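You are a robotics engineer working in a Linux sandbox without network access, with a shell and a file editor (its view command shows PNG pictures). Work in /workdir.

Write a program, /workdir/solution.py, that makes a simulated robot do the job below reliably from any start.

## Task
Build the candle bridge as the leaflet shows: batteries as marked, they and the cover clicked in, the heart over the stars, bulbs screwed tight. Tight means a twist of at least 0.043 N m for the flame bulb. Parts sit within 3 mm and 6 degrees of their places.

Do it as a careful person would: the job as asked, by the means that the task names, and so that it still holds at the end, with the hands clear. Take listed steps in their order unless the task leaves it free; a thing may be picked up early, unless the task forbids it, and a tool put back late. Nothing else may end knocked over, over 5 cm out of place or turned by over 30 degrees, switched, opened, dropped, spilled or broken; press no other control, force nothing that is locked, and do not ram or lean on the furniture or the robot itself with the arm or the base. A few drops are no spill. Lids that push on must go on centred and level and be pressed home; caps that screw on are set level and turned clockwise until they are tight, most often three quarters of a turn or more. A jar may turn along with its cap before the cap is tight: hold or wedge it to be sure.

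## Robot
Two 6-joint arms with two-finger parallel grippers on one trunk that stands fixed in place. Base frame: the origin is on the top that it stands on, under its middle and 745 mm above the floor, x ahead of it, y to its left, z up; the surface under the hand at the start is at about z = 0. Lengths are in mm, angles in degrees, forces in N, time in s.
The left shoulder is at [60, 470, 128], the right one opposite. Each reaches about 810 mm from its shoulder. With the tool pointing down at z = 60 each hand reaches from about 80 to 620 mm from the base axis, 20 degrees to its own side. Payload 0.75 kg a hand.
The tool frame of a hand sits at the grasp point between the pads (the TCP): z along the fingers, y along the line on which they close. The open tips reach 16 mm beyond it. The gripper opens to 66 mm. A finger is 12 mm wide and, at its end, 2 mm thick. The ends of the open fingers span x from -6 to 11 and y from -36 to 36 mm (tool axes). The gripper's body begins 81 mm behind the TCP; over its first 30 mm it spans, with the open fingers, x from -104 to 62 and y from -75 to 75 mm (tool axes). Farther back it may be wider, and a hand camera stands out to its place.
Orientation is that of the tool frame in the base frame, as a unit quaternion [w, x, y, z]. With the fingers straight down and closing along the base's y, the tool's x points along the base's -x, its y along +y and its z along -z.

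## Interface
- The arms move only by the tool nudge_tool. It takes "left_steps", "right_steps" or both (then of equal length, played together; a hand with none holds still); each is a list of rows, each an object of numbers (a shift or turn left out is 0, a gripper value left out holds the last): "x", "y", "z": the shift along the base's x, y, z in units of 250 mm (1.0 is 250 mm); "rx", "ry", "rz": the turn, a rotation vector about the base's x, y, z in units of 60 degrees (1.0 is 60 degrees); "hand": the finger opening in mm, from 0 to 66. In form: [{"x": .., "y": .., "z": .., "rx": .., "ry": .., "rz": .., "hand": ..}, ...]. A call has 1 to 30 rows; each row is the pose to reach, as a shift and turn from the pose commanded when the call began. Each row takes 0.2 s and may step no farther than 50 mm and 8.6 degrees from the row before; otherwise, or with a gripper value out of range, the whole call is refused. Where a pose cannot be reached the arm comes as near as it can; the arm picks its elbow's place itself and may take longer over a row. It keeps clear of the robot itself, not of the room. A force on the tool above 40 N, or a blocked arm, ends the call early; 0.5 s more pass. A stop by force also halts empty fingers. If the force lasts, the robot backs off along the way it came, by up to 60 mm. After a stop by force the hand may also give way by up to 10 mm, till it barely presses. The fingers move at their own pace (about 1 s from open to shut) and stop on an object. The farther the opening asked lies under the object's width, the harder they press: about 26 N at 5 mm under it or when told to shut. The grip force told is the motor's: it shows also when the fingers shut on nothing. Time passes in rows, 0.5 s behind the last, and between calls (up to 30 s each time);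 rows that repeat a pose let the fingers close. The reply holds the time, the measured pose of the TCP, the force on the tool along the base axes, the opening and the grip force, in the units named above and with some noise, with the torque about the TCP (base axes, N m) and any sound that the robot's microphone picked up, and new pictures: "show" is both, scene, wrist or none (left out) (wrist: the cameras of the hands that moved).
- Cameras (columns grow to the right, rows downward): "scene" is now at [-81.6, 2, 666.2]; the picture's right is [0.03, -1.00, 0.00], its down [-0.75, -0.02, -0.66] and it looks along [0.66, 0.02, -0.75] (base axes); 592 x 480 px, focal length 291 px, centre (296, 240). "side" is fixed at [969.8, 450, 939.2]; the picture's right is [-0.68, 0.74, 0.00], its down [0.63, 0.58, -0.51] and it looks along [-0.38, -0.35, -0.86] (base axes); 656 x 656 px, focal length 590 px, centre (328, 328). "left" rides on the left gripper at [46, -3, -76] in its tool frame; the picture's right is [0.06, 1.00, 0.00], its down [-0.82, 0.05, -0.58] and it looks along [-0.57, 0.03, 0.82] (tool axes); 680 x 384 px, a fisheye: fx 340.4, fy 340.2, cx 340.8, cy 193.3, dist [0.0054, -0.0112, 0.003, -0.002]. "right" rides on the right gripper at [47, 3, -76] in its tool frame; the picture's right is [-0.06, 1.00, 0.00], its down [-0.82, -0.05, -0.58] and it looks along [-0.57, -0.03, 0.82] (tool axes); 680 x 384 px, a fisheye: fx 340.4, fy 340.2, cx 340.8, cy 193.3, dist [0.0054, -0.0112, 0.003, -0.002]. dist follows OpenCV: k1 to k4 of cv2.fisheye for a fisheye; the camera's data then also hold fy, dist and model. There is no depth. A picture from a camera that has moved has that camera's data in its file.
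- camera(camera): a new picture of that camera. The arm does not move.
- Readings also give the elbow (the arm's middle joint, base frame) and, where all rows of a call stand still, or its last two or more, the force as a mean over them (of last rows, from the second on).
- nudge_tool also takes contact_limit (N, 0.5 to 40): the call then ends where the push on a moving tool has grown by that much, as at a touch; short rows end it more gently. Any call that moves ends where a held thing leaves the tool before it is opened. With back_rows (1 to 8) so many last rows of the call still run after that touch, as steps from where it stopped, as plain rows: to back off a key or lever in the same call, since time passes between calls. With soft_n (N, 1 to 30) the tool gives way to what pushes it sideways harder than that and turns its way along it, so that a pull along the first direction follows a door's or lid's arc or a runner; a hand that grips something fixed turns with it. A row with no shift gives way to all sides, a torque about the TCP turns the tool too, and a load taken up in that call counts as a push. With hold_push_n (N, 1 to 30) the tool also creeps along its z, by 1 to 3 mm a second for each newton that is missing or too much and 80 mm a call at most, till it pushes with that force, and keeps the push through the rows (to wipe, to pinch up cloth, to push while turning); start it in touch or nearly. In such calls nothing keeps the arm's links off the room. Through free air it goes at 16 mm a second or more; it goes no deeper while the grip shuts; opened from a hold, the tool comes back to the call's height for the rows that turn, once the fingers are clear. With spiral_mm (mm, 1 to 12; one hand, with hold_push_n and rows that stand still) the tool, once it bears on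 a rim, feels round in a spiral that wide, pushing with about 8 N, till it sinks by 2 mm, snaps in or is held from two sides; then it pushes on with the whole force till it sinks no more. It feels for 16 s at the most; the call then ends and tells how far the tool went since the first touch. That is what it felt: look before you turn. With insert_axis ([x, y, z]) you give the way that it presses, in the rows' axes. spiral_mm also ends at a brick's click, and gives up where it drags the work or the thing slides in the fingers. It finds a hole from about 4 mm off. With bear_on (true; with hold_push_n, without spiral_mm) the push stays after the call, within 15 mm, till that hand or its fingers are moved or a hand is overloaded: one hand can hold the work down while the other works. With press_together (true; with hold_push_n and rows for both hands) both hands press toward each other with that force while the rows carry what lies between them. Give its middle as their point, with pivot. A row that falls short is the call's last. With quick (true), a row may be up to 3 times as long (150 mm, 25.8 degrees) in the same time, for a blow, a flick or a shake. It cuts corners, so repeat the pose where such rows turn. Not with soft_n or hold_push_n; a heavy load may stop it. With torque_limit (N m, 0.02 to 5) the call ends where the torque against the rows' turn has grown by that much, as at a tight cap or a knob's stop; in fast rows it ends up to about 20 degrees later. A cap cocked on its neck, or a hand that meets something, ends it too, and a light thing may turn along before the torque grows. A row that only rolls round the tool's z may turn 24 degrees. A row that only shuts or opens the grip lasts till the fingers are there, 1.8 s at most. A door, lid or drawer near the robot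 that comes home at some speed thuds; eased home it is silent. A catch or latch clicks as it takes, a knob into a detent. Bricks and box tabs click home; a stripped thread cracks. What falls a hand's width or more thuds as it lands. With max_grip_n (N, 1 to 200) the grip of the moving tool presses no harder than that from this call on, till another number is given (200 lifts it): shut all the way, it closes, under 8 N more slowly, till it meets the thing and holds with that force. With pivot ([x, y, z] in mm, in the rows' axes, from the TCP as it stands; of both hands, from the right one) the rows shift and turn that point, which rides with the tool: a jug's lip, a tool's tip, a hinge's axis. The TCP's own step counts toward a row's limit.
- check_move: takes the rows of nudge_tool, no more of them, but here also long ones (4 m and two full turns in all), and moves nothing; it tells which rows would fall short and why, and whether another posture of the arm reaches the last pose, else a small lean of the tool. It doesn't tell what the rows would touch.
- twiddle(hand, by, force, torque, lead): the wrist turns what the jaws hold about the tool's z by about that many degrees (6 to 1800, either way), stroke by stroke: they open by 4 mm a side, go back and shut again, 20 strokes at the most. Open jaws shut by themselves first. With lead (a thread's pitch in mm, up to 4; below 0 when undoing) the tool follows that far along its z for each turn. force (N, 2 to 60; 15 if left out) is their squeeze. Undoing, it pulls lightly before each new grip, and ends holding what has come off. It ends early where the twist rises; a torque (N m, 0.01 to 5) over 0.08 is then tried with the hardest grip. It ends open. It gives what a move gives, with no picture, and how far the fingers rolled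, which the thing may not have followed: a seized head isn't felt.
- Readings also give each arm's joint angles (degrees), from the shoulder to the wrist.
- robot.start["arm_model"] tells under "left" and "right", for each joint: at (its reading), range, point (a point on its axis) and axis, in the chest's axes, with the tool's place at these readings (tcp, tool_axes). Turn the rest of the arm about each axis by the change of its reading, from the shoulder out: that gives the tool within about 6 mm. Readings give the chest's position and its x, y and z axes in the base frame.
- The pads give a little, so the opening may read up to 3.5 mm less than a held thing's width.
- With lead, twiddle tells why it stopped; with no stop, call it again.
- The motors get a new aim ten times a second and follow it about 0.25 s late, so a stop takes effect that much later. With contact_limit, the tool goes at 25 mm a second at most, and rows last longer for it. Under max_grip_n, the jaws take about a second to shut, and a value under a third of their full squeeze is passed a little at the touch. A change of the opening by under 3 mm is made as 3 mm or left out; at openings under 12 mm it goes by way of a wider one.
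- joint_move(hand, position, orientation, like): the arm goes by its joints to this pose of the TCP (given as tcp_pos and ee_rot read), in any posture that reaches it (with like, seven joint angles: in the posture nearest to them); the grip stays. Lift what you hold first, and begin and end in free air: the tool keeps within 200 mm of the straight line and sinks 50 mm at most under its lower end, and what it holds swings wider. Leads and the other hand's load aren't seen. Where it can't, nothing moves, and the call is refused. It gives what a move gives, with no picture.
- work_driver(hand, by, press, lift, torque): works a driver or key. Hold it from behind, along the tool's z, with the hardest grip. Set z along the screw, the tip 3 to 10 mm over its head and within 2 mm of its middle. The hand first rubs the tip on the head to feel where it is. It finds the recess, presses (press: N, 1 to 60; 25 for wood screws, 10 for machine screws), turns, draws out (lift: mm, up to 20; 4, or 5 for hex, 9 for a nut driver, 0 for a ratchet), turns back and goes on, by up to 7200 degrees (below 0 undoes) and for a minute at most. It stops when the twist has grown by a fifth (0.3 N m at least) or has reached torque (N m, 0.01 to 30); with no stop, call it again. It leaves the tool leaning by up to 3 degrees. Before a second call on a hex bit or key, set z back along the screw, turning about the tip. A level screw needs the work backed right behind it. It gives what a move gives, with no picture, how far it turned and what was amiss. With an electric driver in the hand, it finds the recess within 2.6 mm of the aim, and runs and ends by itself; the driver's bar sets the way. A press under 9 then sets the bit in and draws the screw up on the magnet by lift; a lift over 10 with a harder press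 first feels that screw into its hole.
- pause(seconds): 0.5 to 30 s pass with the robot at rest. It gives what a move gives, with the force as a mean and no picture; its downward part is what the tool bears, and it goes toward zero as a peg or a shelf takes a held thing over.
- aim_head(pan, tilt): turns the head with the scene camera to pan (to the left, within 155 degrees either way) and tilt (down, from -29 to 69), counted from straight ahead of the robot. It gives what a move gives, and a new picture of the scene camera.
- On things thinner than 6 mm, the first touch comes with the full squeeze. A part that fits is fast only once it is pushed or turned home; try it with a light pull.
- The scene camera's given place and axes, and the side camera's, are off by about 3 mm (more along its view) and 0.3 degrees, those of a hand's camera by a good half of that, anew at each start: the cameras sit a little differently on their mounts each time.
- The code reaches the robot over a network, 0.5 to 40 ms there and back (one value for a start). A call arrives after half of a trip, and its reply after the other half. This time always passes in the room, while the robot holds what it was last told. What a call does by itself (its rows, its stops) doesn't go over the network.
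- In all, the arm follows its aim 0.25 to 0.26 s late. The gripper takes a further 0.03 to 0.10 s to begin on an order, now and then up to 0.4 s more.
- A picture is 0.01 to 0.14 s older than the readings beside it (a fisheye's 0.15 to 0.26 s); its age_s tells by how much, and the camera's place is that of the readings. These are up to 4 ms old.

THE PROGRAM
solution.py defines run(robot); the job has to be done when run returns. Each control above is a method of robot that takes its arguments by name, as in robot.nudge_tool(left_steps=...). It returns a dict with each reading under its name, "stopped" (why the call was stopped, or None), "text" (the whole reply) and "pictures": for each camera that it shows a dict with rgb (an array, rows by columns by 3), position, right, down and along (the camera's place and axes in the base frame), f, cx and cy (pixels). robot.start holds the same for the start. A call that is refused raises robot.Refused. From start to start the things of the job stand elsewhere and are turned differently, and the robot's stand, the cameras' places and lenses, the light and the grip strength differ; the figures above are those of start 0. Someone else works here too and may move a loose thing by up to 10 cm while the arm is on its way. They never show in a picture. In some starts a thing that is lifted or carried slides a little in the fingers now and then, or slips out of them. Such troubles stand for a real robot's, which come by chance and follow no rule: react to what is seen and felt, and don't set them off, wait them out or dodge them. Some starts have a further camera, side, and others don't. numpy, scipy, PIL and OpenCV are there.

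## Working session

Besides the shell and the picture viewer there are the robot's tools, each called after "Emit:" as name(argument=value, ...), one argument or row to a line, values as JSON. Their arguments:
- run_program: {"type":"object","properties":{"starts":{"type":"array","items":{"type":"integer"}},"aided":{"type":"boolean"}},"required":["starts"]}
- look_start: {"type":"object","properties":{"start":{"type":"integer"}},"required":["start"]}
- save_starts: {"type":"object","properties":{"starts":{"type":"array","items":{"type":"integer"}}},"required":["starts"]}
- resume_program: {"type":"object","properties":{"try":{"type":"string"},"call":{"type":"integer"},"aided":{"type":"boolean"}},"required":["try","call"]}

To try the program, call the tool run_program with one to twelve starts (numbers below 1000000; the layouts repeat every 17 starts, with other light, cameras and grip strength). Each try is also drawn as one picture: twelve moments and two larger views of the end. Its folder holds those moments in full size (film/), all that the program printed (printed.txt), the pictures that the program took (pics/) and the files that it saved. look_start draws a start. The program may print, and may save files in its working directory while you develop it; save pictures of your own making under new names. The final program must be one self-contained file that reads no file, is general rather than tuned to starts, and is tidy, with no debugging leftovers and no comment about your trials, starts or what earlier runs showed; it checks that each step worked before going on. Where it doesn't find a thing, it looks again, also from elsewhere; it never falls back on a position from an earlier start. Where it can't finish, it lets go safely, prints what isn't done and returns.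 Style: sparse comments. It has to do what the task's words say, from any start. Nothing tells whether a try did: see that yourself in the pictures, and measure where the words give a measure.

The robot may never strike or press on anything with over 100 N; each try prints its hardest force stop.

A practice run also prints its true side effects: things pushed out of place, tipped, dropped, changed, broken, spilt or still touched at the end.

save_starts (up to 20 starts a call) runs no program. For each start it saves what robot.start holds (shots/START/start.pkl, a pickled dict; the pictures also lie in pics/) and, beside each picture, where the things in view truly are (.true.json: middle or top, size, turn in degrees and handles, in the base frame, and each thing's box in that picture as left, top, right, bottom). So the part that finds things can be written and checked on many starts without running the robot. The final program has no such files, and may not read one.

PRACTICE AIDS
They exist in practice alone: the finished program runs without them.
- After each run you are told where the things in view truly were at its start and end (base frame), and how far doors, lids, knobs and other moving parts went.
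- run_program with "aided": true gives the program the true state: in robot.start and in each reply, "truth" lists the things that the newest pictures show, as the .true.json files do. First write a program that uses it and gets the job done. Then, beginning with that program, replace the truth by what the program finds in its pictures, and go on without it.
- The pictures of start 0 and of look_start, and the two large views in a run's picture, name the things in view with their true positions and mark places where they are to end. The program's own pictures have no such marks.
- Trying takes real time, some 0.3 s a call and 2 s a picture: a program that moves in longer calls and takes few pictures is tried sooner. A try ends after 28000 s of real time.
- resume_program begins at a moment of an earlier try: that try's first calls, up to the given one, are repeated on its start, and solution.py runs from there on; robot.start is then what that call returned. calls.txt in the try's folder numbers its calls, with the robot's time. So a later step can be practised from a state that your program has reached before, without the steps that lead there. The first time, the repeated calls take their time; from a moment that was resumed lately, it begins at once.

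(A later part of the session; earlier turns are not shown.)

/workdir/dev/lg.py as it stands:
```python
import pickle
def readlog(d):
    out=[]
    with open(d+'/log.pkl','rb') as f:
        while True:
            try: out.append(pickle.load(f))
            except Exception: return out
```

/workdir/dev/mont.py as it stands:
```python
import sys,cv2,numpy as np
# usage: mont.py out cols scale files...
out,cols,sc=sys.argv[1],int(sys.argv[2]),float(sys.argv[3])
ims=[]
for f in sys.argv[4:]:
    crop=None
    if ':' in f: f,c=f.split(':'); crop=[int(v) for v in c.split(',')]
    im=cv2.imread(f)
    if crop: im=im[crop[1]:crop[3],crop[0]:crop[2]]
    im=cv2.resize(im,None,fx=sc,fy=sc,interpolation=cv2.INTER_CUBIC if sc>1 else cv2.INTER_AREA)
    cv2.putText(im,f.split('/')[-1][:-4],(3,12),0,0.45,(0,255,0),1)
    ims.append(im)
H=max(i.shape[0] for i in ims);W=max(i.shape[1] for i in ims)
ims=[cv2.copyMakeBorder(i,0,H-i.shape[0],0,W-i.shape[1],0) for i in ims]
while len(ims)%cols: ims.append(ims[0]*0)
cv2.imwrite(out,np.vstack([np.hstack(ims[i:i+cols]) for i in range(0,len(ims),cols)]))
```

```bash
cd /workdir && cat dev/devlib.py dev/xlib.py dev/logger.py dev/build.sh dev/n.sh dev/m4.py dev/m5.py
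```

```text
import pickle, time
np.set_printoptions(precision=1, suppress=True, linewidth=200)
_LOG = open('notes.txt', 'w')
def say(*a):
    print(*a, file=_LOG); _LOG.flush()
def state(arm, tag=''):
    r = arm.reply; T = arm.pose
    say(tag, arm.side, 'at', pos(T), 'F', np.array(r.get(arm.side + '_mean force', r[arm.side + '_wrist_force'])), 'tq', r[arm.side + '_torque'], 'open', arm.opening, r[arm.side + '_gripper_force'], r['stopped'])
def truth(robot, name=None):
    r = robot.camera(camera='side' if 'side' in robot.start['pictures'] else 'scene')
    return [(t['name'], t['centre'], t['yaw'], t['tilt']) for t in r.get('truth', []) if name is None or name in t['name']]
_nfit = [0]
_fit_init = Fit.__init__
def _logged_fit(self, view, shape, pose, slack, camera=True, search=True):
    _fit_init(self, view, shape, pose, slack, camera, search)
    _nfit[0] += 1
    im = (255 * (view.rgb[:, :, ::-1] / 255.) ** .75).astype(np.uint8); im = cv2.resize(im, None, fx=2, fy=2, interpolation=cv2.INTER_CUBIC)
    q, out, kind, _ = self._edges(self.z)
    if len(q) >= 4:
        off, sure = self._offsets(q, out, kind, 2.5)
        for u, ok in zip(view.pixels(q), (sure > .3) & (abs(off) < 1.2)):
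            cv2.circle(im, tuple(int(v) for v in np.round(((u + .5) * 2 - .5) * 8)), 8, (0, 255, 0) if ok else (0, 0, 255), -1, cv2.LINE_AA, 3)
    import sys
    who = sys._getframe(1).f_code.co_name + '<' + sys._getframe(2).f_code.co_name
    text = '%d %s %d/%d' % (_nfit[0], who, self.matched, self.seen)
    cv2.putText(im, text, (5, im.shape[0] - 10), 0, .8, (255, 255, 255), 2)
    cv2.imwrite('fit%03d.jpg' % _nfit[0], im, [1, 85])
    say('   fit', text, 'sc %.2f' % self.scatter, 'moved', twist_between(pose, self.pose), 'cam', twist_between(view.pose, self.camera))
Fit.__init__ = _logged_fit

def _note(self, tag, arm=None):
    if arm: state(arm, tag)
    else: say(tag)
    if _AIDED[0]: say('      truth', ' '.join('%s%s y%.0f t%.0f;' % (t[0].split()[-1], np.array(t[1]).astype(int), t[2], t[3]) for t in truth(self.robot) if t[0] in _WATCH and t[1][0] < _NEAR[0]))
Job.note = _note
_NEAR = [420]; _AIDED = [False]; _WATCH = set()
def save(job, name):
    r = job.robot; job.robot = job.left.robot = job.right.robot = None
    _dump(job, name)
    job.robot = job.left.robot = job.right.robot = r
    say('CHECKPOINT', name, 'calls', r.n, 't', max(job.left.reply['t'], job.right.reply['t']))
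class _P(pickle.Pickler):
    def persistent_id(self, o):
        return o.__name__ if isinstance(o, type) and o.__name__ in ('Job', 'Arm', 'Thing', 'Shape') else None
    def reducer_override(self, o):
        if type(o).__name__ in ('Job', 'Arm', 'Thing', 'Shape'): return (__import__('copyreg')._reconstructor, (type(o), object, None), o.__dict__)
        return NotImplemented
class _U(pickle.Unpickler):
    def persistent_load(self, n): return globals()[n]
def _dump(job, name):
    with open(name + '.ckpt', 'wb') as f: _P(f).dump(job)
def load(robot, path):
    job = _U(open('/workdir/runs/' + path + '.ckpt', 'rb')).load(); job.robot = job.left.robot = job.right.robot = robot
    return job
def begin(robot):
    _AIDED[0] = 'truth' in robot.start
    return _Logged(robot)
def extra(arm):
    known = ('t:', 'left_', 'right_', 'chest', 'head', 'right joints', 'left joints')
    return [l for l in arm.reply['text'].split('\n') if not l.startswith(known)]
TIPS = at(-2.5, 0, -17)
def level(T): return flat(*pos(T), yaw_of(T))
def bring(self, arm, host, target, above, shape=None):
    goal = lambda: target() @ inv(arm.grip)
    self.travel(arm, arm.within(up(goal(), above + 35)))
    self.need(arm, host, shape=shape, view=self.inspect(arm))
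    arm.go(up(goal(), above + 5), step=15.)
    self.need(arm, host, shape=shape, view=self.inspect(arm))
    ok = arm.settle(up(goal(), above))
    self.note(f'hover {ok} {twist_between(goal(), arm.pose)}', arm)
    return goal()
def push(self, arm, goal, forces):
    for F in forces:
        arm.bear(up(goal, arm.pose[2, 3] - goal[2, 3]), F)
        self.note(f'push {F} {twist_between(goal, arm.pose)} {extra(arm)}', arm)
        if any('heard' in l for l in extra(arm)): return True
def vantage(arm, point, head, distance, down):
    T = downward(head, 90 - down - 18)
    ray = downward(head, 90 - down)[:3, 2]
    return shifted(T, point - distance * ray - pos(T @ arm.mount))
def watch(self, eye, arm, host, host_shape, shape):
    view = eye.look()
    part = arm.pose @ arm.grip
    view.blocker.add(finger_shape(arm.opening), inv(view.pose) @ arm.pose)
    plain = view.blocker
    view.blocker = Shape().add(plain).add(arm.held.shape, inv(view.pose) @ part, edges=False)
    before = host.pose
    self.need(eye, host, view=view, shape=host_shape)
    view.blocker = Shape().add(plain)
    fit = Fit(view, shape, host.pose @ inv(before) @ part, np.diag([2.5, 2.5, 2.5, 1.5, 1.5, 1.5]), camera=False)
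    rel = inv(host.pose) @ fit.pose
    say('rel', pos(rel), rotvec(rel), 'sd', np.sqrt(np.diag(fit.slack @ np.linalg.inv(fit.information + np.eye(6)) @ fit.slack.T)).round(2).tolist())
    host.pose = before
    arm.grip = inv(arm.pose) @ before @ rel
    return rel
def onto(self, arm, i, head, tilt, bottom=0.):
    """hover with the held thing over post i; returns function of the thing's base height over the post top"""
    top = lambda: self.arch.pose @ at(POSTS[i], 0, STEPS[i] + POST_TALL)
    def goal(T, h):
        part = downward(head, tilt) @ arm.grip
        axis = np.cross(part[:3, 2], Z)
        part = turn(unit(axis) * lean_of(part)) @ part
        part[:3, 3] = pos(T) + Z * h
        return part @ inv(arm.grip)
    fwd = turn(Z * head)[:3, 0]
    self.travel(arm, shifted(goal(top(), 55), fwd * 20))
    self.need(arm, self.arch, view=self.inspect(arm))
    arm.go(shifted(goal(top(), 20), fwd * 22), step=15.)
    view = self.inspect(arm)
    self.need(arm, self.arch, view=view)
    fit = Fit(view, post_shape(), top() @ at(z=-POST_TALL), slack(1., .3, .3, 0), camera=False)
    T = fit.pose @ at(z=POST_TALL)
    arm.go(goal(T, 7), step=10.)
    ok = arm.settle(goal(T, 6))
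    self.note(f'hover {ok} {twist_between(goal(T, 6), arm.pose)} top {pos(T)}', arm)
    arm.look()
    return lambda h: goal(T, h)

import pickle as _pk, time as _tm
class _Logged:
    def __init__(s, robot):
        s._r = robot; s.start = robot.start; s.Refused = robot.Refused; s._f = open('log.pkl', 'wb'); s.n = 0
        _pk.dump(('start', {}, robot.start), s._f)
    def note(s, tag, **k):
        _pk.dump(('note:' + tag, k, None), s._f); s._f.flush()
    def __getattr__(s, name):
        fn = getattr(s._r, name)
        def call(**k):
            rep = fn(**k); s.n += 1
            _pk.dump((name, k, rep), s._f); s._f.flush()
            return rep
        return call
#!/bin/bash
# build.sh            -> final solution;  build.sh exp.py -> library + logger + experiment
cd /workdir
out=solution.py; : > $out
for f in src/*.py; do cat $f >> $out; printf '\n\n' >> $out; done
if [ -n "$1" ]; then cat dev/logger.py dev/devlib.py $1 >> $out; else python3 - <<'P'
s=open('/workdir/solution.py').read().rstrip('\n')+'\n'; open('/workdir/solution.py','w').write(s)
P
fi
python3 -m py_compile $out && echo built
#!/bin/bash
sed -n "/${2:-.}/,\$p" /workdir/runs/$1/notes.txt | sed -E 's/\[ +/[/g; s/ +/ /g; s/ None//' | cut -c1-${3:-200} | awk '/^ ?truth/{sub(/^ ?truth/," T");printf "%s\n",$0;next}{printf "\n%s",$0}' | grep -v '^$'
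from tools import *
import sys
run,cam=sys.argv[1],sys.argv[2]; idx=[int(a) for a in sys.argv[3:]]
L=readlog('runs/'+run)
S=[(i,r['pictures'][cam]) for i,(n,k,r) in enumerate(L) if r and cam in r.get('pictures',{})]
print([i for i,_ in S])
ims=[]
for i,p in S:
    if i in idx:
        im=(255*(p['rgb'][:,:,::-1]/255.)**.7).astype(np.uint8).copy(); cv2.putText(im,str(i),(5,20),0,.7,(0,255,0),2); ims.append(im)
if ims: sheet(ims,2)
from tools import *
import sys
run,side,a,b=sys.argv[1],sys.argv[2],int(sys.argv[3]),int(sys.argv[4])
L=readlog('runs/'+run)
for i,(n,k,r) in enumerate(L):
    if r and side+'_tcp_pos' in r and a<=i<=b:
        st=k.get(side+'_steps'); 
        print(i,n[:5],len(st) if st else '',np.array([st[-1][c]*m for c,m in zip(('x','y','z','rx','ry','rz'),(250,250,250,60,60,60))]).round(1) if st else '',r[side+'_tcp_pos'],r[side+'_joint angles'],r.get(side+'_mean force',r[side+'_wrist_force']),r[side+'_opening'],r['stopped'])
```

```bash
cd /workdir && cat dev/x10.py dev/x11.py; ls runs/021_start10 runs/021_start10/pics; cat runs/021_start10/notes.txt | cut -c1-330
```

```text
def extra(arm):
    known = ('t:', 'left_', 'right_', 'chest', 'head', 'right joints', 'left joints')
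    return [l for l in arm.reply['text'].split('\n') if not l.startswith(known)]
TIPS = at(-2.5, 0, -17)
def level(T): return flat(*pos(T), yaw_of(T))
def bring(self, arm, host, target, above, shape=None):
    goal = lambda: target() @ inv(arm.grip)
    self.travel(arm, arm.within(up(goal(), above + 35)))
    self.need(arm, host, shape=shape, view=self.inspect(arm))
    arm.go(up(goal(), above + 5), step=15.)
    self.need(arm, host, shape=shape, view=self.inspect(arm))
    ok = arm.settle(up(goal(), above))
    self.note(f'hover {ok} {twist_between(goal(), arm.pose)}', arm)
    return goal()
def push(self, arm, goal, forces):
    for F in forces:
        arm.bear(up(goal, arm.pose[2, 3] - goal[2, 3]), F)
        self.note(f'push {F} {twist_between(goal, arm.pose)} {extra(arm)}', arm)
        if any('heard' in l for l in extra(arm)): return True
def vantage(arm, point, head, distance, down):
    T = downward(head, 90 - down - 18)
    ray = downward(head, 90 - down)[:3, 2]
    return shifted(T, point - distance * ray - pos(T @ arm.mount))
def watch(self, eye, arm, host, host_shape, shape):
    view = eye.look()
    part = arm.pose @ arm.grip
    view.blocker.add(finger_shape(arm.opening), inv(view.pose) @ arm.pose)
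    plain = view.blocker
    view.blocker = Shape().add(plain).add(arm.held.shape, inv(view.pose) @ part, edges=False)
    before = host.pose
    self.need(eye, host, view=view, shape=host_shape)
    view.blocker = Shape().add(plain)
    fit = Fit(view, shape, host.pose @ inv(before) @ part, np.diag([2.5, 2.5, 2.5, 1.5, 1.5, 1.5]), camera=False)
    rel = inv(host.pose) @ fit.pose
    say('rel', pos(rel), rotvec(rel), 'sd', np.sqrt(np.diag(fit.slack @ np.linalg.inv(fit.information + np.eye(6)) @ fit.slack.T)).round(2).tolist())
    host.pose = before
    arm.grip = inv(arm.pose) @ before @ rel
    return rel
def onto(self, arm, i, head, tilt, bottom=0.):
    """hover with the held thing over post i; returns function of the thing's base height over the post top"""
    top = lambda: self.arch.pose @ at(POSTS[i], 0, STEPS[i] + POST_TALL)
    def goal(T, h):
        part = downward(head, tilt) @ arm.grip
        axis = np.cross(part[:3, 2], Z)
        part = turn(unit(axis) * lean_of(part)) @ part
        part[:3, 3] = pos(T) + Z * h
        return part @ inv(arm.grip)
    fwd = turn(Z * head)[:3, 0]
    self.travel(arm, shifted(goal(top(), 55), fwd * 20))
    self.need(arm, self.arch, view=self.inspect(arm))
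    arm.go(shifted(goal(top(), 20), fwd * 22), step=15.)
    view = self.inspect(arm)
    self.need(arm, self.arch, view=view)
    fit = Fit(view, post_shape(), top() @ at(z=-POST_TALL), slack(1., .3, .3, 0), camera=False)
    T = fit.pose @ at(z=POST_TALL)
    arm.go(goal(T, 7), step=10.)
    ok = arm.settle(goal(T, 6))
    self.note(f'hover {ok} {twist_between(goal(T, 6), arm.pose)} top {pos(T)}', arm)
    arm.look()
    return lambda h: goal(T, h)
def run(robot):
    j = load(begin(robot), '019_start10/arch'); _AIDED[0] = True
    arm, plinth = j.left, j.plinth
    _WATCH.update(['drip ring', 'candle sleeve', 'flame bulb', 'stepped arch']); _NEAR[0] = 335
    j.arch.pose = plinth.pose @ at(z=42.5); j.arch.doubt = 3
    for head, dist, down, x in ((-150, 250, 45, 40), (-100, 260, 50, 60), (-70, 230, 60, 40), (-45, 200, 65, 60), (-20, 200, 65, 100)):
        T = vantage(arm, carry(plinth.pose, (x, 0, 110)), head, dist, down)
        if arm.reaches(T):
            j.travel(arm, T); j.need(arm, j.arch)
    ring = j.rings[0]
    hold = lambda T, z, h: at(*pos(T)) @ at(z=z) @ downward(h) @ TIPS
    j.grasp(arm, ring, lambda: hold(ring.pose, 1.5, 0), 50, 36, 30, squeeze=15)
    arm.go(up(arm.pose, 30), step=15.); j.inspect(arm)
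    g = onto(j, arm, 4, -30, 0)
    arm.glide(g(-10), step=3.); j.note(f'in {twist_between(g(0), arm.pose)}', arm); arm.look()
    arm.glide(g(-35), step=8.); j.note(f'in {twist_between(g(0), arm.pose)}', arm)
    j.release(arm, 46); j.note(f'released {extra(arm)}', arm); arm.go(g(30)); arm.look(); ring.pose = j.arch.pose @ at(120, 0, 34)
    sleeve = j.sleeves[0]
    j.grasp(arm, sleeve, lambda: hold(sleeve.pose, 45, 0), 40, 21.8, 35, squeeze=15)
    arm.go(up(arm.pose, 30), step=15.); j.inspect(arm)
    g = onto(j, arm, 4, -30, 0)
    for h in (-8, -30, -55, -68):
        arm.glide(g(h), step=4.); j.note(f'in {twist_between(g(0), arm.pose)}', arm)
    j.release(arm, 40); j.note(f'released {extra(arm)}', arm); arm.go(g(0)); arm.look(); sleeve.pose = j.arch.pose @ at(120, 0, 37)
    bulb = j.bulbs[0]
    j.grasp(arm, bulb, lambda: at(*pos(bulb.pose)) @ at(z=22) @ downward(0) @ at(0, 0, -10), 36, 19.4, 40, squeeze=10)
    arm.go(up(arm.pose, 30), step=15.); j.inspect(arm, count=10)
    save(j, 'bulbup')
    g = onto(j, arm, 4, -30, 0)
    save(j, 'bulbover')
    for h in (0, -3, -6, -9):
        arm.glide(g(h), step=2.); j.note(f'in {h} {twist_between(g(0), arm.pose)} {extra(arm)}', arm); arm.look()
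def extra(arm):
    known = ('t:', 'left_', 'right_', 'chest', 'head', 'right joints', 'left joints')
    return [l for l in arm.reply['text'].split('\n') if not l.startswith(known)]
TIPS = at(-2.5, 0, -17)
def level(T): return flat(*pos(T), yaw_of(T))
def bring(self, arm, host, target, above, shape=None):
    goal = lambda: target() @ inv(arm.grip)
    self.travel(arm, arm.within(up(goal(), above + 35)))
    self.need(arm, host, shape=shape, view=self.inspect(arm))
    arm.go(up(goal(), above + 5), step=15.)
    self.need(arm, host, shape=shape, view=self.inspect(arm))
    ok = arm.settle(up(goal(), above))
    self.note(f'hover {ok} {twist_between(goal(), arm.pose)}', arm)
    return goal()
def push(self, arm, goal, forces):
    for F in forces:
        arm.bear(up(goal, arm.pose[2, 3] - goal[2, 3]), F)
        self.note(f'push {F} {twist_between(goal, arm.pose)} {extra(arm)}', arm)
        if any('heard' in l for l in extra(arm)): return True
def vantage(arm, point, head, distance, down):
    T = downward(head, 90 - down - 18)
    ray = downward(head, 90 - down)[:3, 2]
    return shifted(T, point - distance * ray - pos(T @ arm.mount))
def watch(self, eye, arm, host, host_shape, shape):
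    view = eye.look()
    part = arm.pose @ arm.grip
    view.blocker.add(finger_shape(arm.opening), inv(view.pose) @ arm.pose)
    plain = view.blocker
    view.blocker = Shape().add(plain).add(arm.held.shape, inv(view.pose) @ part, edges=False)
    before = host.pose
    self.need(eye, host, view=view, shape=host_shape)
    view.blocker = Shape().add(plain)
    fit = Fit(view, shape, host.pose @ inv(before) @ part, np.diag([2.5, 2.5, 2.5, 1.5, 1.5, 1.5]), camera=False)
    rel = inv(host.pose) @ fit.pose
    say('rel', pos(rel), rotvec(rel), 'sd', np.sqrt(np.diag(fit.slack @ np.linalg.inv(fit.information + np.eye(6)) @ fit.slack.T)).round(2).tolist())
    host.pose = before
    arm.grip = inv(arm.pose) @ before @ rel
    return rel
def onto(self, arm, i, head, tilt, bottom=0.):
    """hover with the held thing over post i; returns function of the thing's base height over the post top"""
    top = lambda: self.arch.pose @ at(POSTS[i], 0, STEPS[i] + POST_TALL)
    def goal(T, h):
        part = downward(head, tilt) @ arm.grip
        axis = np.cross(part[:3, 2], Z)
        part = turn(unit(axis) * lean_of(part)) @ part
        part[:3, 3] = pos(T) + Z * h
        return part @ inv(arm.grip)
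    fwd = turn(Z * head)[:3, 0]
    self.travel(arm, shifted(goal(top(), 55), fwd * 20))
    self.need(arm, self.arch, view=self.inspect(arm))
    arm.go(shifted(goal(top(), 20), fwd * 22), step=15.)
    view = self.inspect(arm)
    self.need(arm, self.arch, view=view)
    fit = Fit(view, post_shape(), top() @ at(z=-POST_TALL), slack(1., .3, .3, 0), camera=False)
    T = fit.pose @ at(z=POST_TALL)
    arm.go(goal(T, 7), step=10.)
    ok = arm.settle(goal(T, 6))
    self.note(f'hover {ok} {twist_between(goal(T, 6), arm.pose)} top {pos(T)}', arm)
    arm.look()
    return lambda h: goal(T, h)
def bulb_truth(robot, arm):
    r = robot.camera(camera='left')
    return [(t['centre'], t['yaw'], t['tilt']) for t in r.get('truth', []) if 'bulb' in t['name'] and t['centre'][2] > 60]
def run(robot):
    j = load(begin(robot), '020_start10/bulbover'); _AIDED[0] = False
    arm = j.left; robot = j.robot
    T = arm.pose
    arm.glide(up(T, -13), step=2.); state(arm, 'down'); say(bulb_truth(robot, arm))
    arm.bear(arm.pose, 3); state(arm, 'bear'); say(bulb_truth(robot, arm))
    arm.rest(); G = arm.pose; arm.fingers(36); state(arm, 'released'); say(bulb_truth(robot, arm))
    arm.take(robot.pause(seconds=3)); say(bulb_truth(robot, arm))
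    arm.settle(G, .3, .8)
    for k in range(6):
        arm.take(robot.twiddle(hand='left', by=180, force=10, lead=1.8)); state(arm, 'tw'); say(extra(arm), arm.reply['t'], arm.reply['left_joint angles']); say(bulb_truth(robot, arm))
        if 'twist' in ' '.join(extra(arm)) and k > 3: break
    arm.rest(); arm.fingers(40); arm.go(up(arm.pose, 50)); say(bulb_truth(robot, arm))
runs/021_start10:
calls.txt
film
film.png
log.pkl
notes.txt
pics
printed.txt
solution.py

runs/021_start10/pics:
569_left.json
569_left.png
571_left.json
571_left.png
573_left.json
573_left.png
576_left.json
576_left.png
578_left.json
578_left.png
581_left.json
581_left.png
583_left.json
583_left.png
586_left.json
586_left.png
588_left.json
588_left.png
591_left.json
591_left.png
594_left.json
594_left.png
598_left.json
598_left.png
down left at [309.3 164.7 175. ] F [ 0.9 -1.9  4.2] tq [0.17, 0.17, 0.0] open 18.1 9.3 None
[]
bear left at [309.4 164.6 174.2] F [ 3.9 -4.4 10.4] tq [0.22, 0.22, 0.0] open 18.1 9.0 None
[]
released left at [309.6 164.8 174.3] F [ 1.6 -1.5 -0.7] tq [-0.07, 0.09, -0.02] open 36.1 0.1 None
[]
[]
tw left at [309.2 163.3 174.2] F [-2.6  3.1 -1.9] tq [0.05, -0.1, 0.04] open 28.8 0.1 None
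['fingers rolled: 180.0', 'strokes: 3'] 660.2 [51.1, 6.9, 0.0, 91.6, 0.5, 80.4, -86.9]
[]
tw left at [309.6 162.8 173.7] F [-0.4  0.4  1.1] tq [0.11, 0.01, 0.01] open 48.9 0.1 None
['fingers rolled: 180.0', 'strokes: 3'] 690.7 [51.0, 6.9, 0.0, 91.6, 0.7, 80.2, -86.3]
[]
tw left at [310.4 161.  169.2] F [ 4.2 -5.3  2.8] tq [0.08, -0.03, 0.03] open 65.7 0.2 None
['fingers rolled: 180.0', 'strokes: 3'] 750.4 [51.6, 7.3, 0.0, 92.0, -0.3, 79.1, -142.1]
[]
tw left at [312.9 162.9 168.2] F [-3.2  3.8 -1.4] tq [0.16, 0.22, 0.03] open 48.9 0.2 None
['fingers rolled: 180.0', 'strokes: 3'] 781.6 [51.1, 7.5, 0.0, 92.0, -0.3, 79.2, -141.7]
[]
tw left at [314.9 162.4 168.6] F [-4.5  6.  -1.8] tq [0.08, -0.02, 0.05] open 48.7 0.1 None
['fingers rolled: 180.0', 'strokes: 3'] 814.3 [50.9, 7.7, 0.0, 91.6, -0.2, 79.2, -140.9]
[]
tw left at [320.3 161.9 157.9] F [-0.3  2.6  1.8] tq [0.14, 0.14, -0.01] open 65.5 0.0 None
['fingers rolled: 93.0', 'strokes: 2'] 878.0 [51.1, 9.0, 0.0, 92.0, -1.9, 77.9, -149.2]
[]
[]
```

```bash
cd /workdir && python3 dev/mont.py tmp/a.png 3 0.8 runs/021_start10/pics/{569,573,576,578,581,583,586,588,591,594,598}_left.png; python3 - <<'P'
import sys; sys.path.insert(0,'dev')
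from lg import readlog
L=readlog('runs/021_start10')
for n,k,r in L:
    if n=='twiddle': print(k, r['text'][:200].replace('\n',' | '), '...', r['text'][-300:].replace('\n',' | '), [x for x in r.keys()])
P
tail -30 runs/021_start10/calls.txt | cut -c1-200
```

```text
{'hand': 'left', 'by': 180, 'force': 10, 'lead': 1.8} t: 660.2 | left_tcp_pos: [307.4, 160.9, 174.8] | left_ee_rot: [0.011, 0.933, 0.359, -0.001] | left_wrist_force: [-2.3, 3.4, -0.9] | left_mean force: [-2.63, 3.15, -1.93] | left_torque: [0.05, -0.1, 0.04] | left_o ... t_opening: 43.8 | right_gripper_force: 0.0 | right_joint angles: [-9.1, -18.3, 0.0, 94.2, -1.0, 105.1, -8.8] | right_elbow: [23.0, -464.0, 432.0] | chest position: [-0.0, -0.2, 128.0] | chest axes: [[1.0, 0.0, 0.0], [0.0, 1.0, 0.0], [0.0, 0.0, 1.0]] | head pan, tilt: [0.2, 35.3] | fingers rolled: 180.0 | strokes: 3 ['stopped', 'text', 't', 'left_tcp_pos', 'left_ee_rot', 'left_wrist_force', 'left_mean force', 'left_torque', 'left_opening', 'left_gripper_force', 'left_joint angles', 'left_elbow', 'right_tcp_pos', 'right_ee_rot', 'right_wrist_force', 'right_mean force', 'right_torque', 'right_opening', 'right_gripper_force', 'right_joint angles', 'right_elbow', 'chest position', 'chest axes', 'head pan, tilt', 'fingers rolled', 'strokes', 'truth', 'pictures']
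{'hand': 'left', 'by': 180, 'force': 10, 'lead': 1.8} t: 690.7 | left_tcp_pos: [307.8, 160.4, 174.3] | left_ee_rot: [0.012, 0.931, 0.366, -0.003] | left_wrist_force: [-0.6, 1.0, -0.2] | left_mean force: [-0.44, 0.44, 1.14] | left_torque: [0.11, 0.01, 0.01] | left_op ... t_opening: 43.8 | right_gripper_force: 0.0 | right_joint angles: [-9.1, -18.3, 0.0, 94.2, -1.0, 105.1, -8.8] | right_elbow: [23.0, -464.0, 432.0] | chest position: [-0.0, -0.2, 128.0] | chest axes: [[1.0, 0.0, 0.0], [0.0, 1.0, 0.0], [0.0, 0.0, 1.0]] | head pan, tilt: [0.2, 35.3] | fingers rolled: 180.0 | strokes: 3 ['stopped', 'text', 't', 'left_tcp_pos', 'left_ee_rot', 'left_wrist_force', 'left_mean force', 'left_torque', 'left_opening', 'left_gripper_force', 'left_joint angles', 'left_elbow', 'right_tcp_pos', 'right_ee_rot', 'right_wrist_force', 'right_mean force', 'right_torque', 'right_opening', 'right_gripper_force', 'right_joint angles', 'right_elbow', 'chest position', 'chest axes', 'head pan, tilt', 'fingers rolled', 'strokes', 'truth', 'pictures']
{'hand': 'left', 'by': 180, 'force': 10, 'lead': 1.8} t: 750.4 | left_tcp_pos: [308.6, 158.7, 169.8] | left_ee_rot: [0.007, 0.993, -0.119, 0.011] | left_wrist_force: [3.0, -4.6, 1.8] | left_mean force: [4.22, -5.33, 2.82] | left_torque: [0.08, -0.03, 0.03] | left_op ... t_opening: 43.8 | right_gripper_force: 0.0 | right_joint angles: [-9.1, -18.3, 0.0, 94.2, -1.0, 105.1, -8.8] | right_elbow: [23.0, -464.0, 432.0] | chest position: [-0.0, -0.2, 128.0] | chest axes: [[1.0, 0.0, 0.0], [0.0, 1.0, 0.0], [0.0, 0.0, 1.0]] | head pan, tilt: [0.2, 35.3] | fingers rolled: 180.0 | strokes: 3 ['stopped', 'text', 't', 'left_tcp_pos', 'left_ee_rot', 'left_wrist_force', 'left_mean force', 'left_torque', 'left_opening', 'left_gripper_force', 'left_joint angles', 'left_elbow',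 'right_tcp_pos', 'right_ee_rot', 'right_wrist_force', 'right_mean force', 'right_torque', 'right_opening', 'right_gripper_force', 'right_joint angles', 'right_elbow', 'chest position', 'chest axes', 'head pan, tilt', 'fingers rolled', 'strokes', 'truth', 'pictures']
{'hand': 'left', 'by': 180, 'force': 10, 'lead': 1.8} t: 781.6 | left_tcp_pos: [311.1, 160.5, 168.8] | left_ee_rot: [0.006, 0.994, -0.112, 0.01] | left_wrist_force: [-1.3, 2.1, -0.2] | left_mean force: [-3.22, 3.84, -1.43] | left_torque: [0.16, 0.22, 0.03] | left_op ... t_opening: 43.8 | right_gripper_force: 0.2 | right_joint angles: [-9.1, -18.3, 0.0, 94.2, -1.0, 105.1, -8.9] | right_elbow: [23.0, -464.0, 432.0] | chest position: [-0.0, -0.2, 128.0] | chest axes: [[1.0, 0.0, 0.0], [0.0, 1.0, 0.0], [0.0, 0.0, 1.0]] | head pan, tilt: [0.2, 35.3] | fingers rolled: 180.0 | strokes: 3 ['stopped', 'text', 't', 'left_tcp_pos', 'left_ee_rot', 'left_wrist_force', 'left_mean force', 'left_torque', 'left_opening', 'left_gripper_force', 'left_joint angles', 'left_elbow', 'right_tcp_pos', 'right_ee_rot', 'right_wrist_force', 'right_mean force', 'right_torque', 'right_opening', 'right_gripper_force', 'right_joint angles', 'right_elbow', 'chest position', 'chest axes', 'head pan, tilt', 'fingers rolled', 'strokes', 'truth', 'pictures']
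{'hand': 'left', 'by': 180, 'force': 10, 'lead': 1.8} t: 814.3 | left_tcp_pos: [313.1, 160.0, 169.1] | left_ee_rot: [0.008, 0.995, -0.103, 0.01] | left_wrist_force: [-4.8, 6.5, -1.9] | left_mean force: [-4.53, 6.05, -1.82] | left_torque: [0.08, -0.02, 0.05] | left_o ... t_opening: 43.8 | right_gripper_force: 0.0 | right_joint angles: [-9.1, -18.3, 0.0, 94.2, -1.0, 105.1, -8.9] | right_elbow: [23.0, -464.0, 432.0] | chest position: [-0.0, -0.2, 128.0] | chest axes: [[1.0, 0.0, 0.0], [0.0, 1.0, 0.0], [0.0, 0.0, 1.0]] | head pan, tilt: [0.2, 35.3] | fingers rolled: 180.0 | strokes: 3 ['stopped', 'text', 't', 'left_tcp_pos', 'left_ee_rot', 'left_wrist_force', 'left_mean force', 'left_torque', 'left_opening', 'left_gripper_force', 'left_joint angles', 'left_elbow', 'right_tcp_pos', 'right_ee_rot', 'right_wrist_force', 'right_mean force', 'right_torque', 'right_opening', 'right_gripper_force', 'right_joint angles', 'right_elbow', 'chest position', 'chest axes', 'head pan, tilt', 'fingers rolled', 'strokes', 'truth', 'pictures']
{'hand': 'left', 'by': 180, 'force': 10, 'lead': 1.8} t: 878.0 | left_tcp_pos: [318.5, 159.4, 158.4] | left_ee_rot: [-0.006, 0.984, -0.179, 0.017] | left_wrist_force: [0.3, 3.6, 2.1] | left_mean force: [-0.34, 2.64, 1.79] | left_torque: [0.14, 0.14, -0.01] | left_op ... ht_opening: 43.8 | right_gripper_force: 0.1 | right_joint angles: [-9.1, -18.3, 0.0, 94.2, -1.0, 105.1, -8.9] | right_elbow: [23.0, -464.0, 432.0] | chest position: [-0.0, -0.2, 128.0] | chest axes: [[1.0, 0.0, 0.0], [0.0, 1.0, 0.0], [0.0, 0.0, 1.0]] | head pan, tilt: [0.2, 35.3] | fingers rolled: 93.0 | strokes: 2 ['stopped', 'text', 't', 'left_tcp_pos', 'left_ee_rot', 'left_wrist_force', 'left_mean force', 'left_torque', 'left_opening', 'left_gripper_force', 'left_joint angles', 'left_elbow',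 'right_tcp_pos', 'right_ee_rot', 'right_wrist_force', 'right_mean force', 'right_torque', 'right_opening', 'right_gripper_force', 'right_joint angles', 'right_elbow', 'chest position', 'chest axes', 'head pan, tilt', 'fingers rolled', 'strokes', 'truth', 'pictures']
508 630.1 s nudge_tool
509 631.3 s nudge_tool
510 632.4 s nudge_tool
511 632.4 s camera
512 632.5 s camera
513 635.4 s nudge_tool
514 635.4 s camera
515 637.0 s nudge_tool
516 637.0 s camera
517 637.8 s joint_move
518 639.1 s nudge_tool
519 639.1 s camera
520 642.6 s pause
521 642.6 s camera
522 660.2 s twiddle
523 660.2 s camera
524 690.7 s twiddle
525 690.7 s camera
526 750.4 s twiddle
527 750.5 s camera
528 781.6 s twiddle
529 781.6 s camera
530 814.3 s twiddle
531 814.3 s camera
532 878.0 s twiddle
533 878.0 s camera
534 878.8 s joint_move
535 881.5 s nudge_tool
536 883.0 s nudge_tool
537 883.0 s camera
```

View /workdir/tmp/a.png

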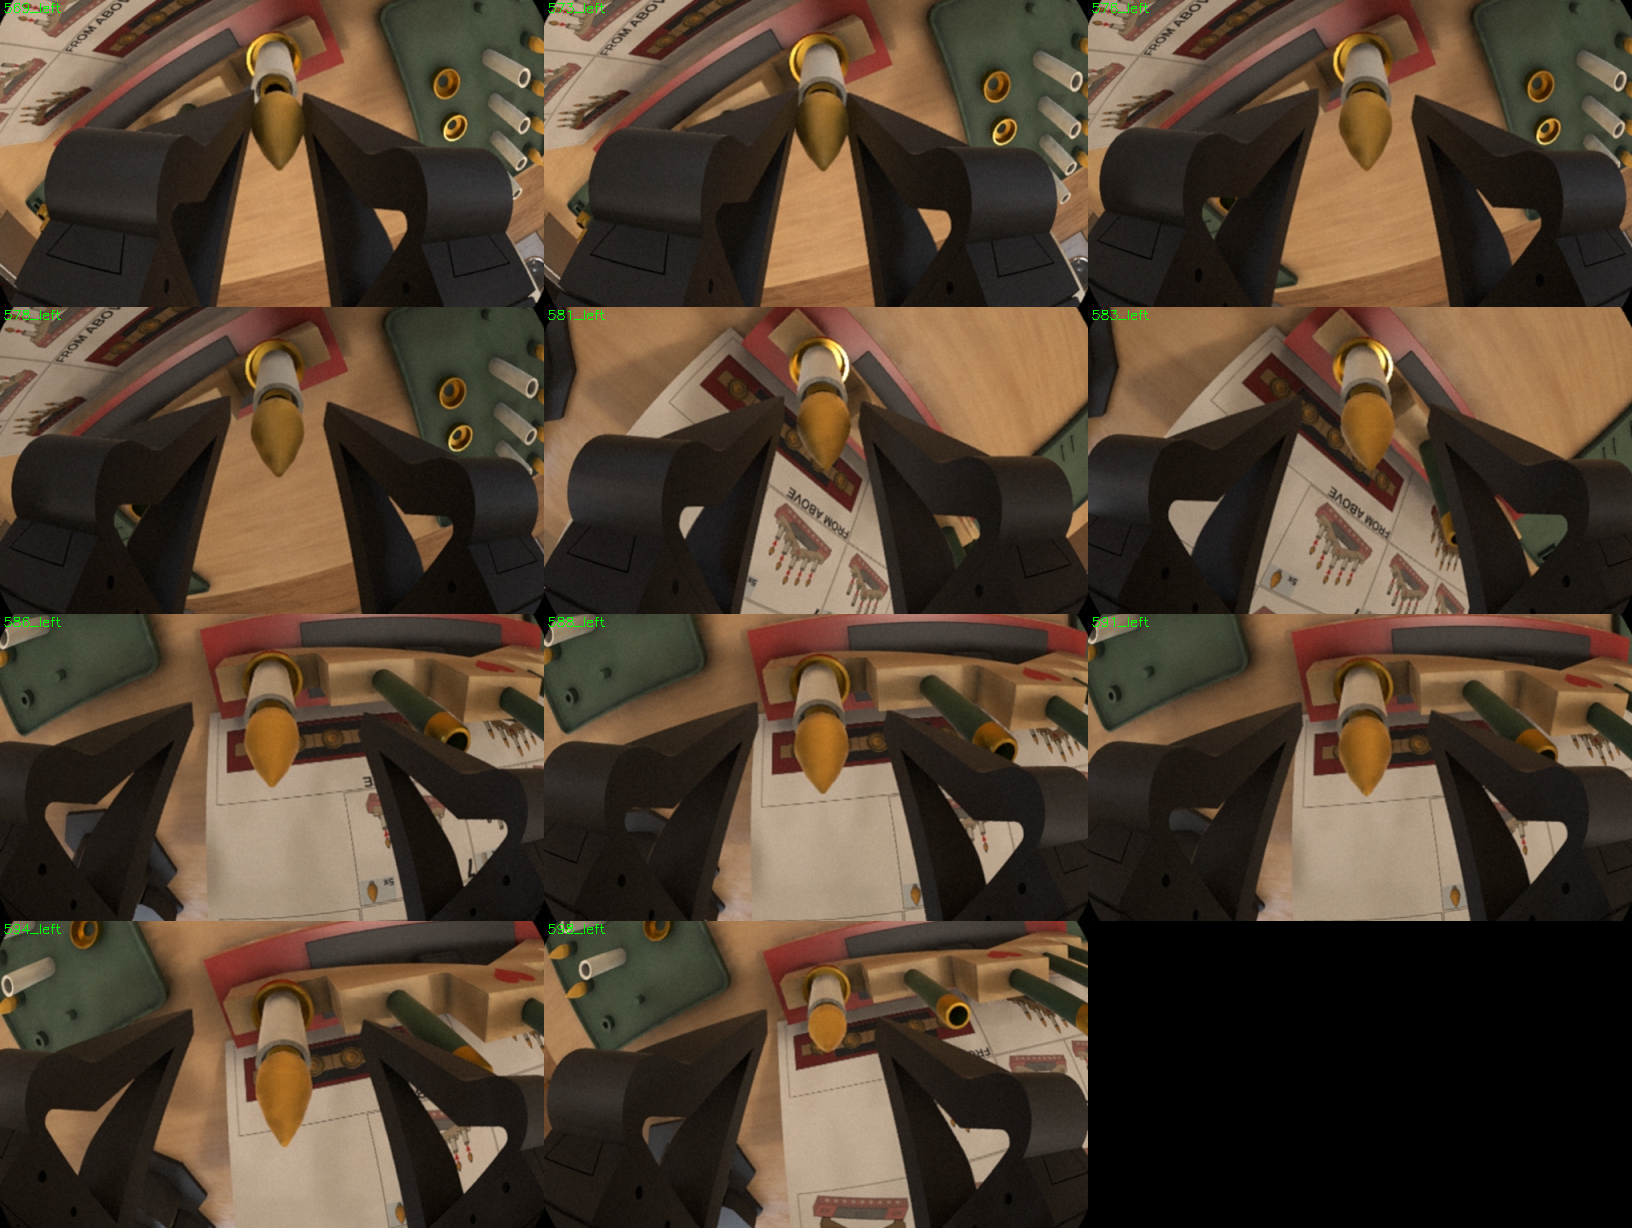

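```bash
cd /workdir && python3 - <<'P'
import sys; sys.path.insert(0,'dev')
from lg import readlog
L=readlog('runs/021_start10')
for n,k,r in L:
    if r and 'truth' in r and r['truth']:
        print(n, [(t['name'],t['centre'],t['yaw'],t['tilt']) for t in r['truth'] if t['centre'][2]>60 and 'leaf' not in t['name']])
        last=r
print(last['truth'][0])
P
cat runs/021_start10/printed.txt; ls runs/021_start10/film
```

```text
start [('stepped arch', [308.0, 41.0, 121.0], 90.0, 0), ('drip ring', [309.0, 161.0, 83.0], 65.0, 0), ('candle sleeve', [308.0, 161.0, 113.0], 65.0, 0)]
nudge_tool [('stepped arch', [308.0, 42.0, 121.0], 90.0, 0), ('drip ring', [308.0, 162.0, 83.0], 66.0, 0), ('candle sleeve', [309.0, 163.0, 113.0], 64.0, 0)]
camera [('stepped arch', [308.0, 42.0, 121.0], 90.0, 0), ('drip ring', [308.0, 162.0, 83.0], 66.0, 0), ('candle sleeve', [309.0, 163.0, 113.0], 64.0, 0)]
nudge_tool [('stepped arch', [308.0, 42.0, 121.0], 90.0, 0), ('drip ring', [308.0, 162.0, 83.0], 66.0, 0), ('candle sleeve', [309.0, 163.0, 113.0], 64.0, 0)]
camera [('stepped arch', [308.0, 42.0, 121.0], 90.0, 0), ('drip ring', [308.0, 162.0, 83.0], 66.0, 0), ('candle sleeve', [309.0, 163.0, 113.0], 64.0, 0)]
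joint_move [('stepped arch', [308.0, 42.0, 121.0], 90.0, 0), ('drip ring', [308.0, 162.0, 83.0], 66.0, 0), ('candle sleeve', [309.0, 163.0, 113.0], 64.0, 0)]
nudge_tool [('stepped arch', [308.0, 42.0, 121.0], 90.0, 0), ('drip ring', [308.0, 162.0, 83.0], 66.0, 0), ('candle sleeve', [309.0, 163.0, 113.0], 64.0, 0)]
camera [('stepped arch', [308.0, 42.0, 121.0], 90.0, 0), ('drip ring', [308.0, 162.0, 83.0], 66.0, 0), ('candle sleeve', [309.0, 163.0, 113.0], 64.0, 0)]
pause [('stepped arch', [308.0, 42.0, 121.0], 90.0, 0), ('drip ring', [308.0, 162.0, 83.0], 66.0, 0), ('candle sleeve', [309.0, 163.0, 113.0], 64.0, 0)]
camera [('stepped arch', [308.0, 42.0, 121.0], 90.0, 0), ('drip ring', [308.0, 162.0, 83.0], 66.0, 0), ('candle sleeve', [309.0, 163.0, 113.0], 64.0, 0)]
twiddle [('stepped arch', [308.0, 42.0, 121.0], 90.0, 0), ('drip ring', [309.0, 162.0, 83.0], 66.0, 0), ('candle sleeve', [310.0, 163.0, 113.0], 64.0, 0)]
camera [('stepped arch', [308.0, 42.0, 121.0], 90.0, 0), ('drip ring', [309.0, 162.0, 83.0], 66.0, 0), ('candle sleeve', [310.0, 163.0, 113.0], 64.0, 0)]
twiddle [('stepped arch', [309.0, 41.0, 121.0], 90.0, 0), ('drip ring', [309.0, 161.0, 83.0], 66.0, 0), ('candle sleeve', [310.0, 162.0, 113.0], 64.0, 0)]
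camera [('stepped arch', [309.0, 41.0, 121.0], 90.0, 0), ('drip ring', [309.0, 161.0, 83.0], 66.0, 0), ('candle sleeve', [310.0, 162.0, 113.0], 64.0, 0)]
twiddle [('stepped arch', [308.0, 41.0, 121.0], 90.0, 0), ('drip ring', [309.0, 161.0, 83.0], 66.0, 0), ('candle sleeve', [310.0, 162.0, 113.0], 64.0, 0)]
camera [('stepped arch', [308.0, 41.0, 121.0], 90.0, 0), ('drip ring', [309.0, 161.0, 83.0], 66.0, 0), ('candle sleeve', [310.0, 162.0, 113.0], 64.0, 0)]
twiddle [('stepped arch', [309.0, 41.0, 121.0], 90.0, 0), ('drip ring', [309.0, 161.0, 83.0], 66.0, 0), ('candle sleeve', [310.0, 162.0, 113.0], 64.0, 0)]
camera [('stepped arch', [309.0, 41.0, 121.0], 90.0, 0), ('drip ring', [309.0, 161.0, 83.0], 66.0, 0), ('candle sleeve', [310.0, 162.0, 113.0], 64.0, 0)]
twiddle [('stepped arch', [308.0, 41.0, 121.0], 90.0, 0), ('drip ring', [309.0, 161.0, 83.0], 66.0, 0), ('candle sleeve', [310.0, 162.0, 113.0], 64.0, 0)]
camera [('stepped arch', [308.0, 41.0, 121.0], 90.0, 0), ('drip ring', [309.0, 161.0, 83.0], 66.0, 0), ('candle sleeve', [310.0, 162.0, 113.0], 64.0, 0)]
twiddle [('stepped arch', [308.0, 41.0, 121.0], 90.0, 0), ('drip ring', [308.0, 161.0, 83.0], 7.0, 0), ('candle sleeve', [308.0, 161.0, 112.0], -22.0, 0)]
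camera [('stepped arch', [308.0, 41.0, 121.0], 90.0, 0), ('drip ring', [308.0, 161.0, 83.0], 7.0, 0), ('candle sleeve', [308.0, 161.0, 112.0], -22.0, 0)]
joint_move [('stepped arch', [308.0, 41.0, 121.0], 90.0, 0), ('drip ring', [308.0, 161.0, 83.0], 7.0, 0), ('candle sleeve', [308.0, 161.0, 112.0], -22.0, 0)]
nudge_tool [('stepped arch', [308.0, 41.0, 121.0], 90.0, 0), ('drip ring', [308.0, 161.0, 83.0], 7.0, 0), ('candle sleeve', [308.0, 161.0, 113.0], -22.0, 0)]
nudge_tool [('stepped arch', [308.0, 41.0, 121.0], 90.0, 0), ('drip ring', [308.0, 161.0, 83.0], 7.0, 0), ('candle sleeve', [308.0, 161.0, 113.0], -22.0, 0)]
camera [('stepped arch', [308.0, 41.0, 121.0], 90.0, 0), ('drip ring', [308.0, 161.0, 83.0], 7.0, 0), ('candle sleeve', [308.0, 161.0, 113.0], -22.0, 0)]
{'name': 'candle plinth', 'centre': [308.0, 42.0, 21.0], 'size': [336.0, 76.0, 42.0], 'yaw': 90.0, 'tilt': 0, 'foot_top_z': [0.0, 42.0]}
00_503s.png
01_531s.png
02_559s.png
03_559s.png
04_590s.png
05_621s.png
06_660s.png
07_750s.png
08_814s.png
09_814s.png
10_878s.png
11_883s.png
```

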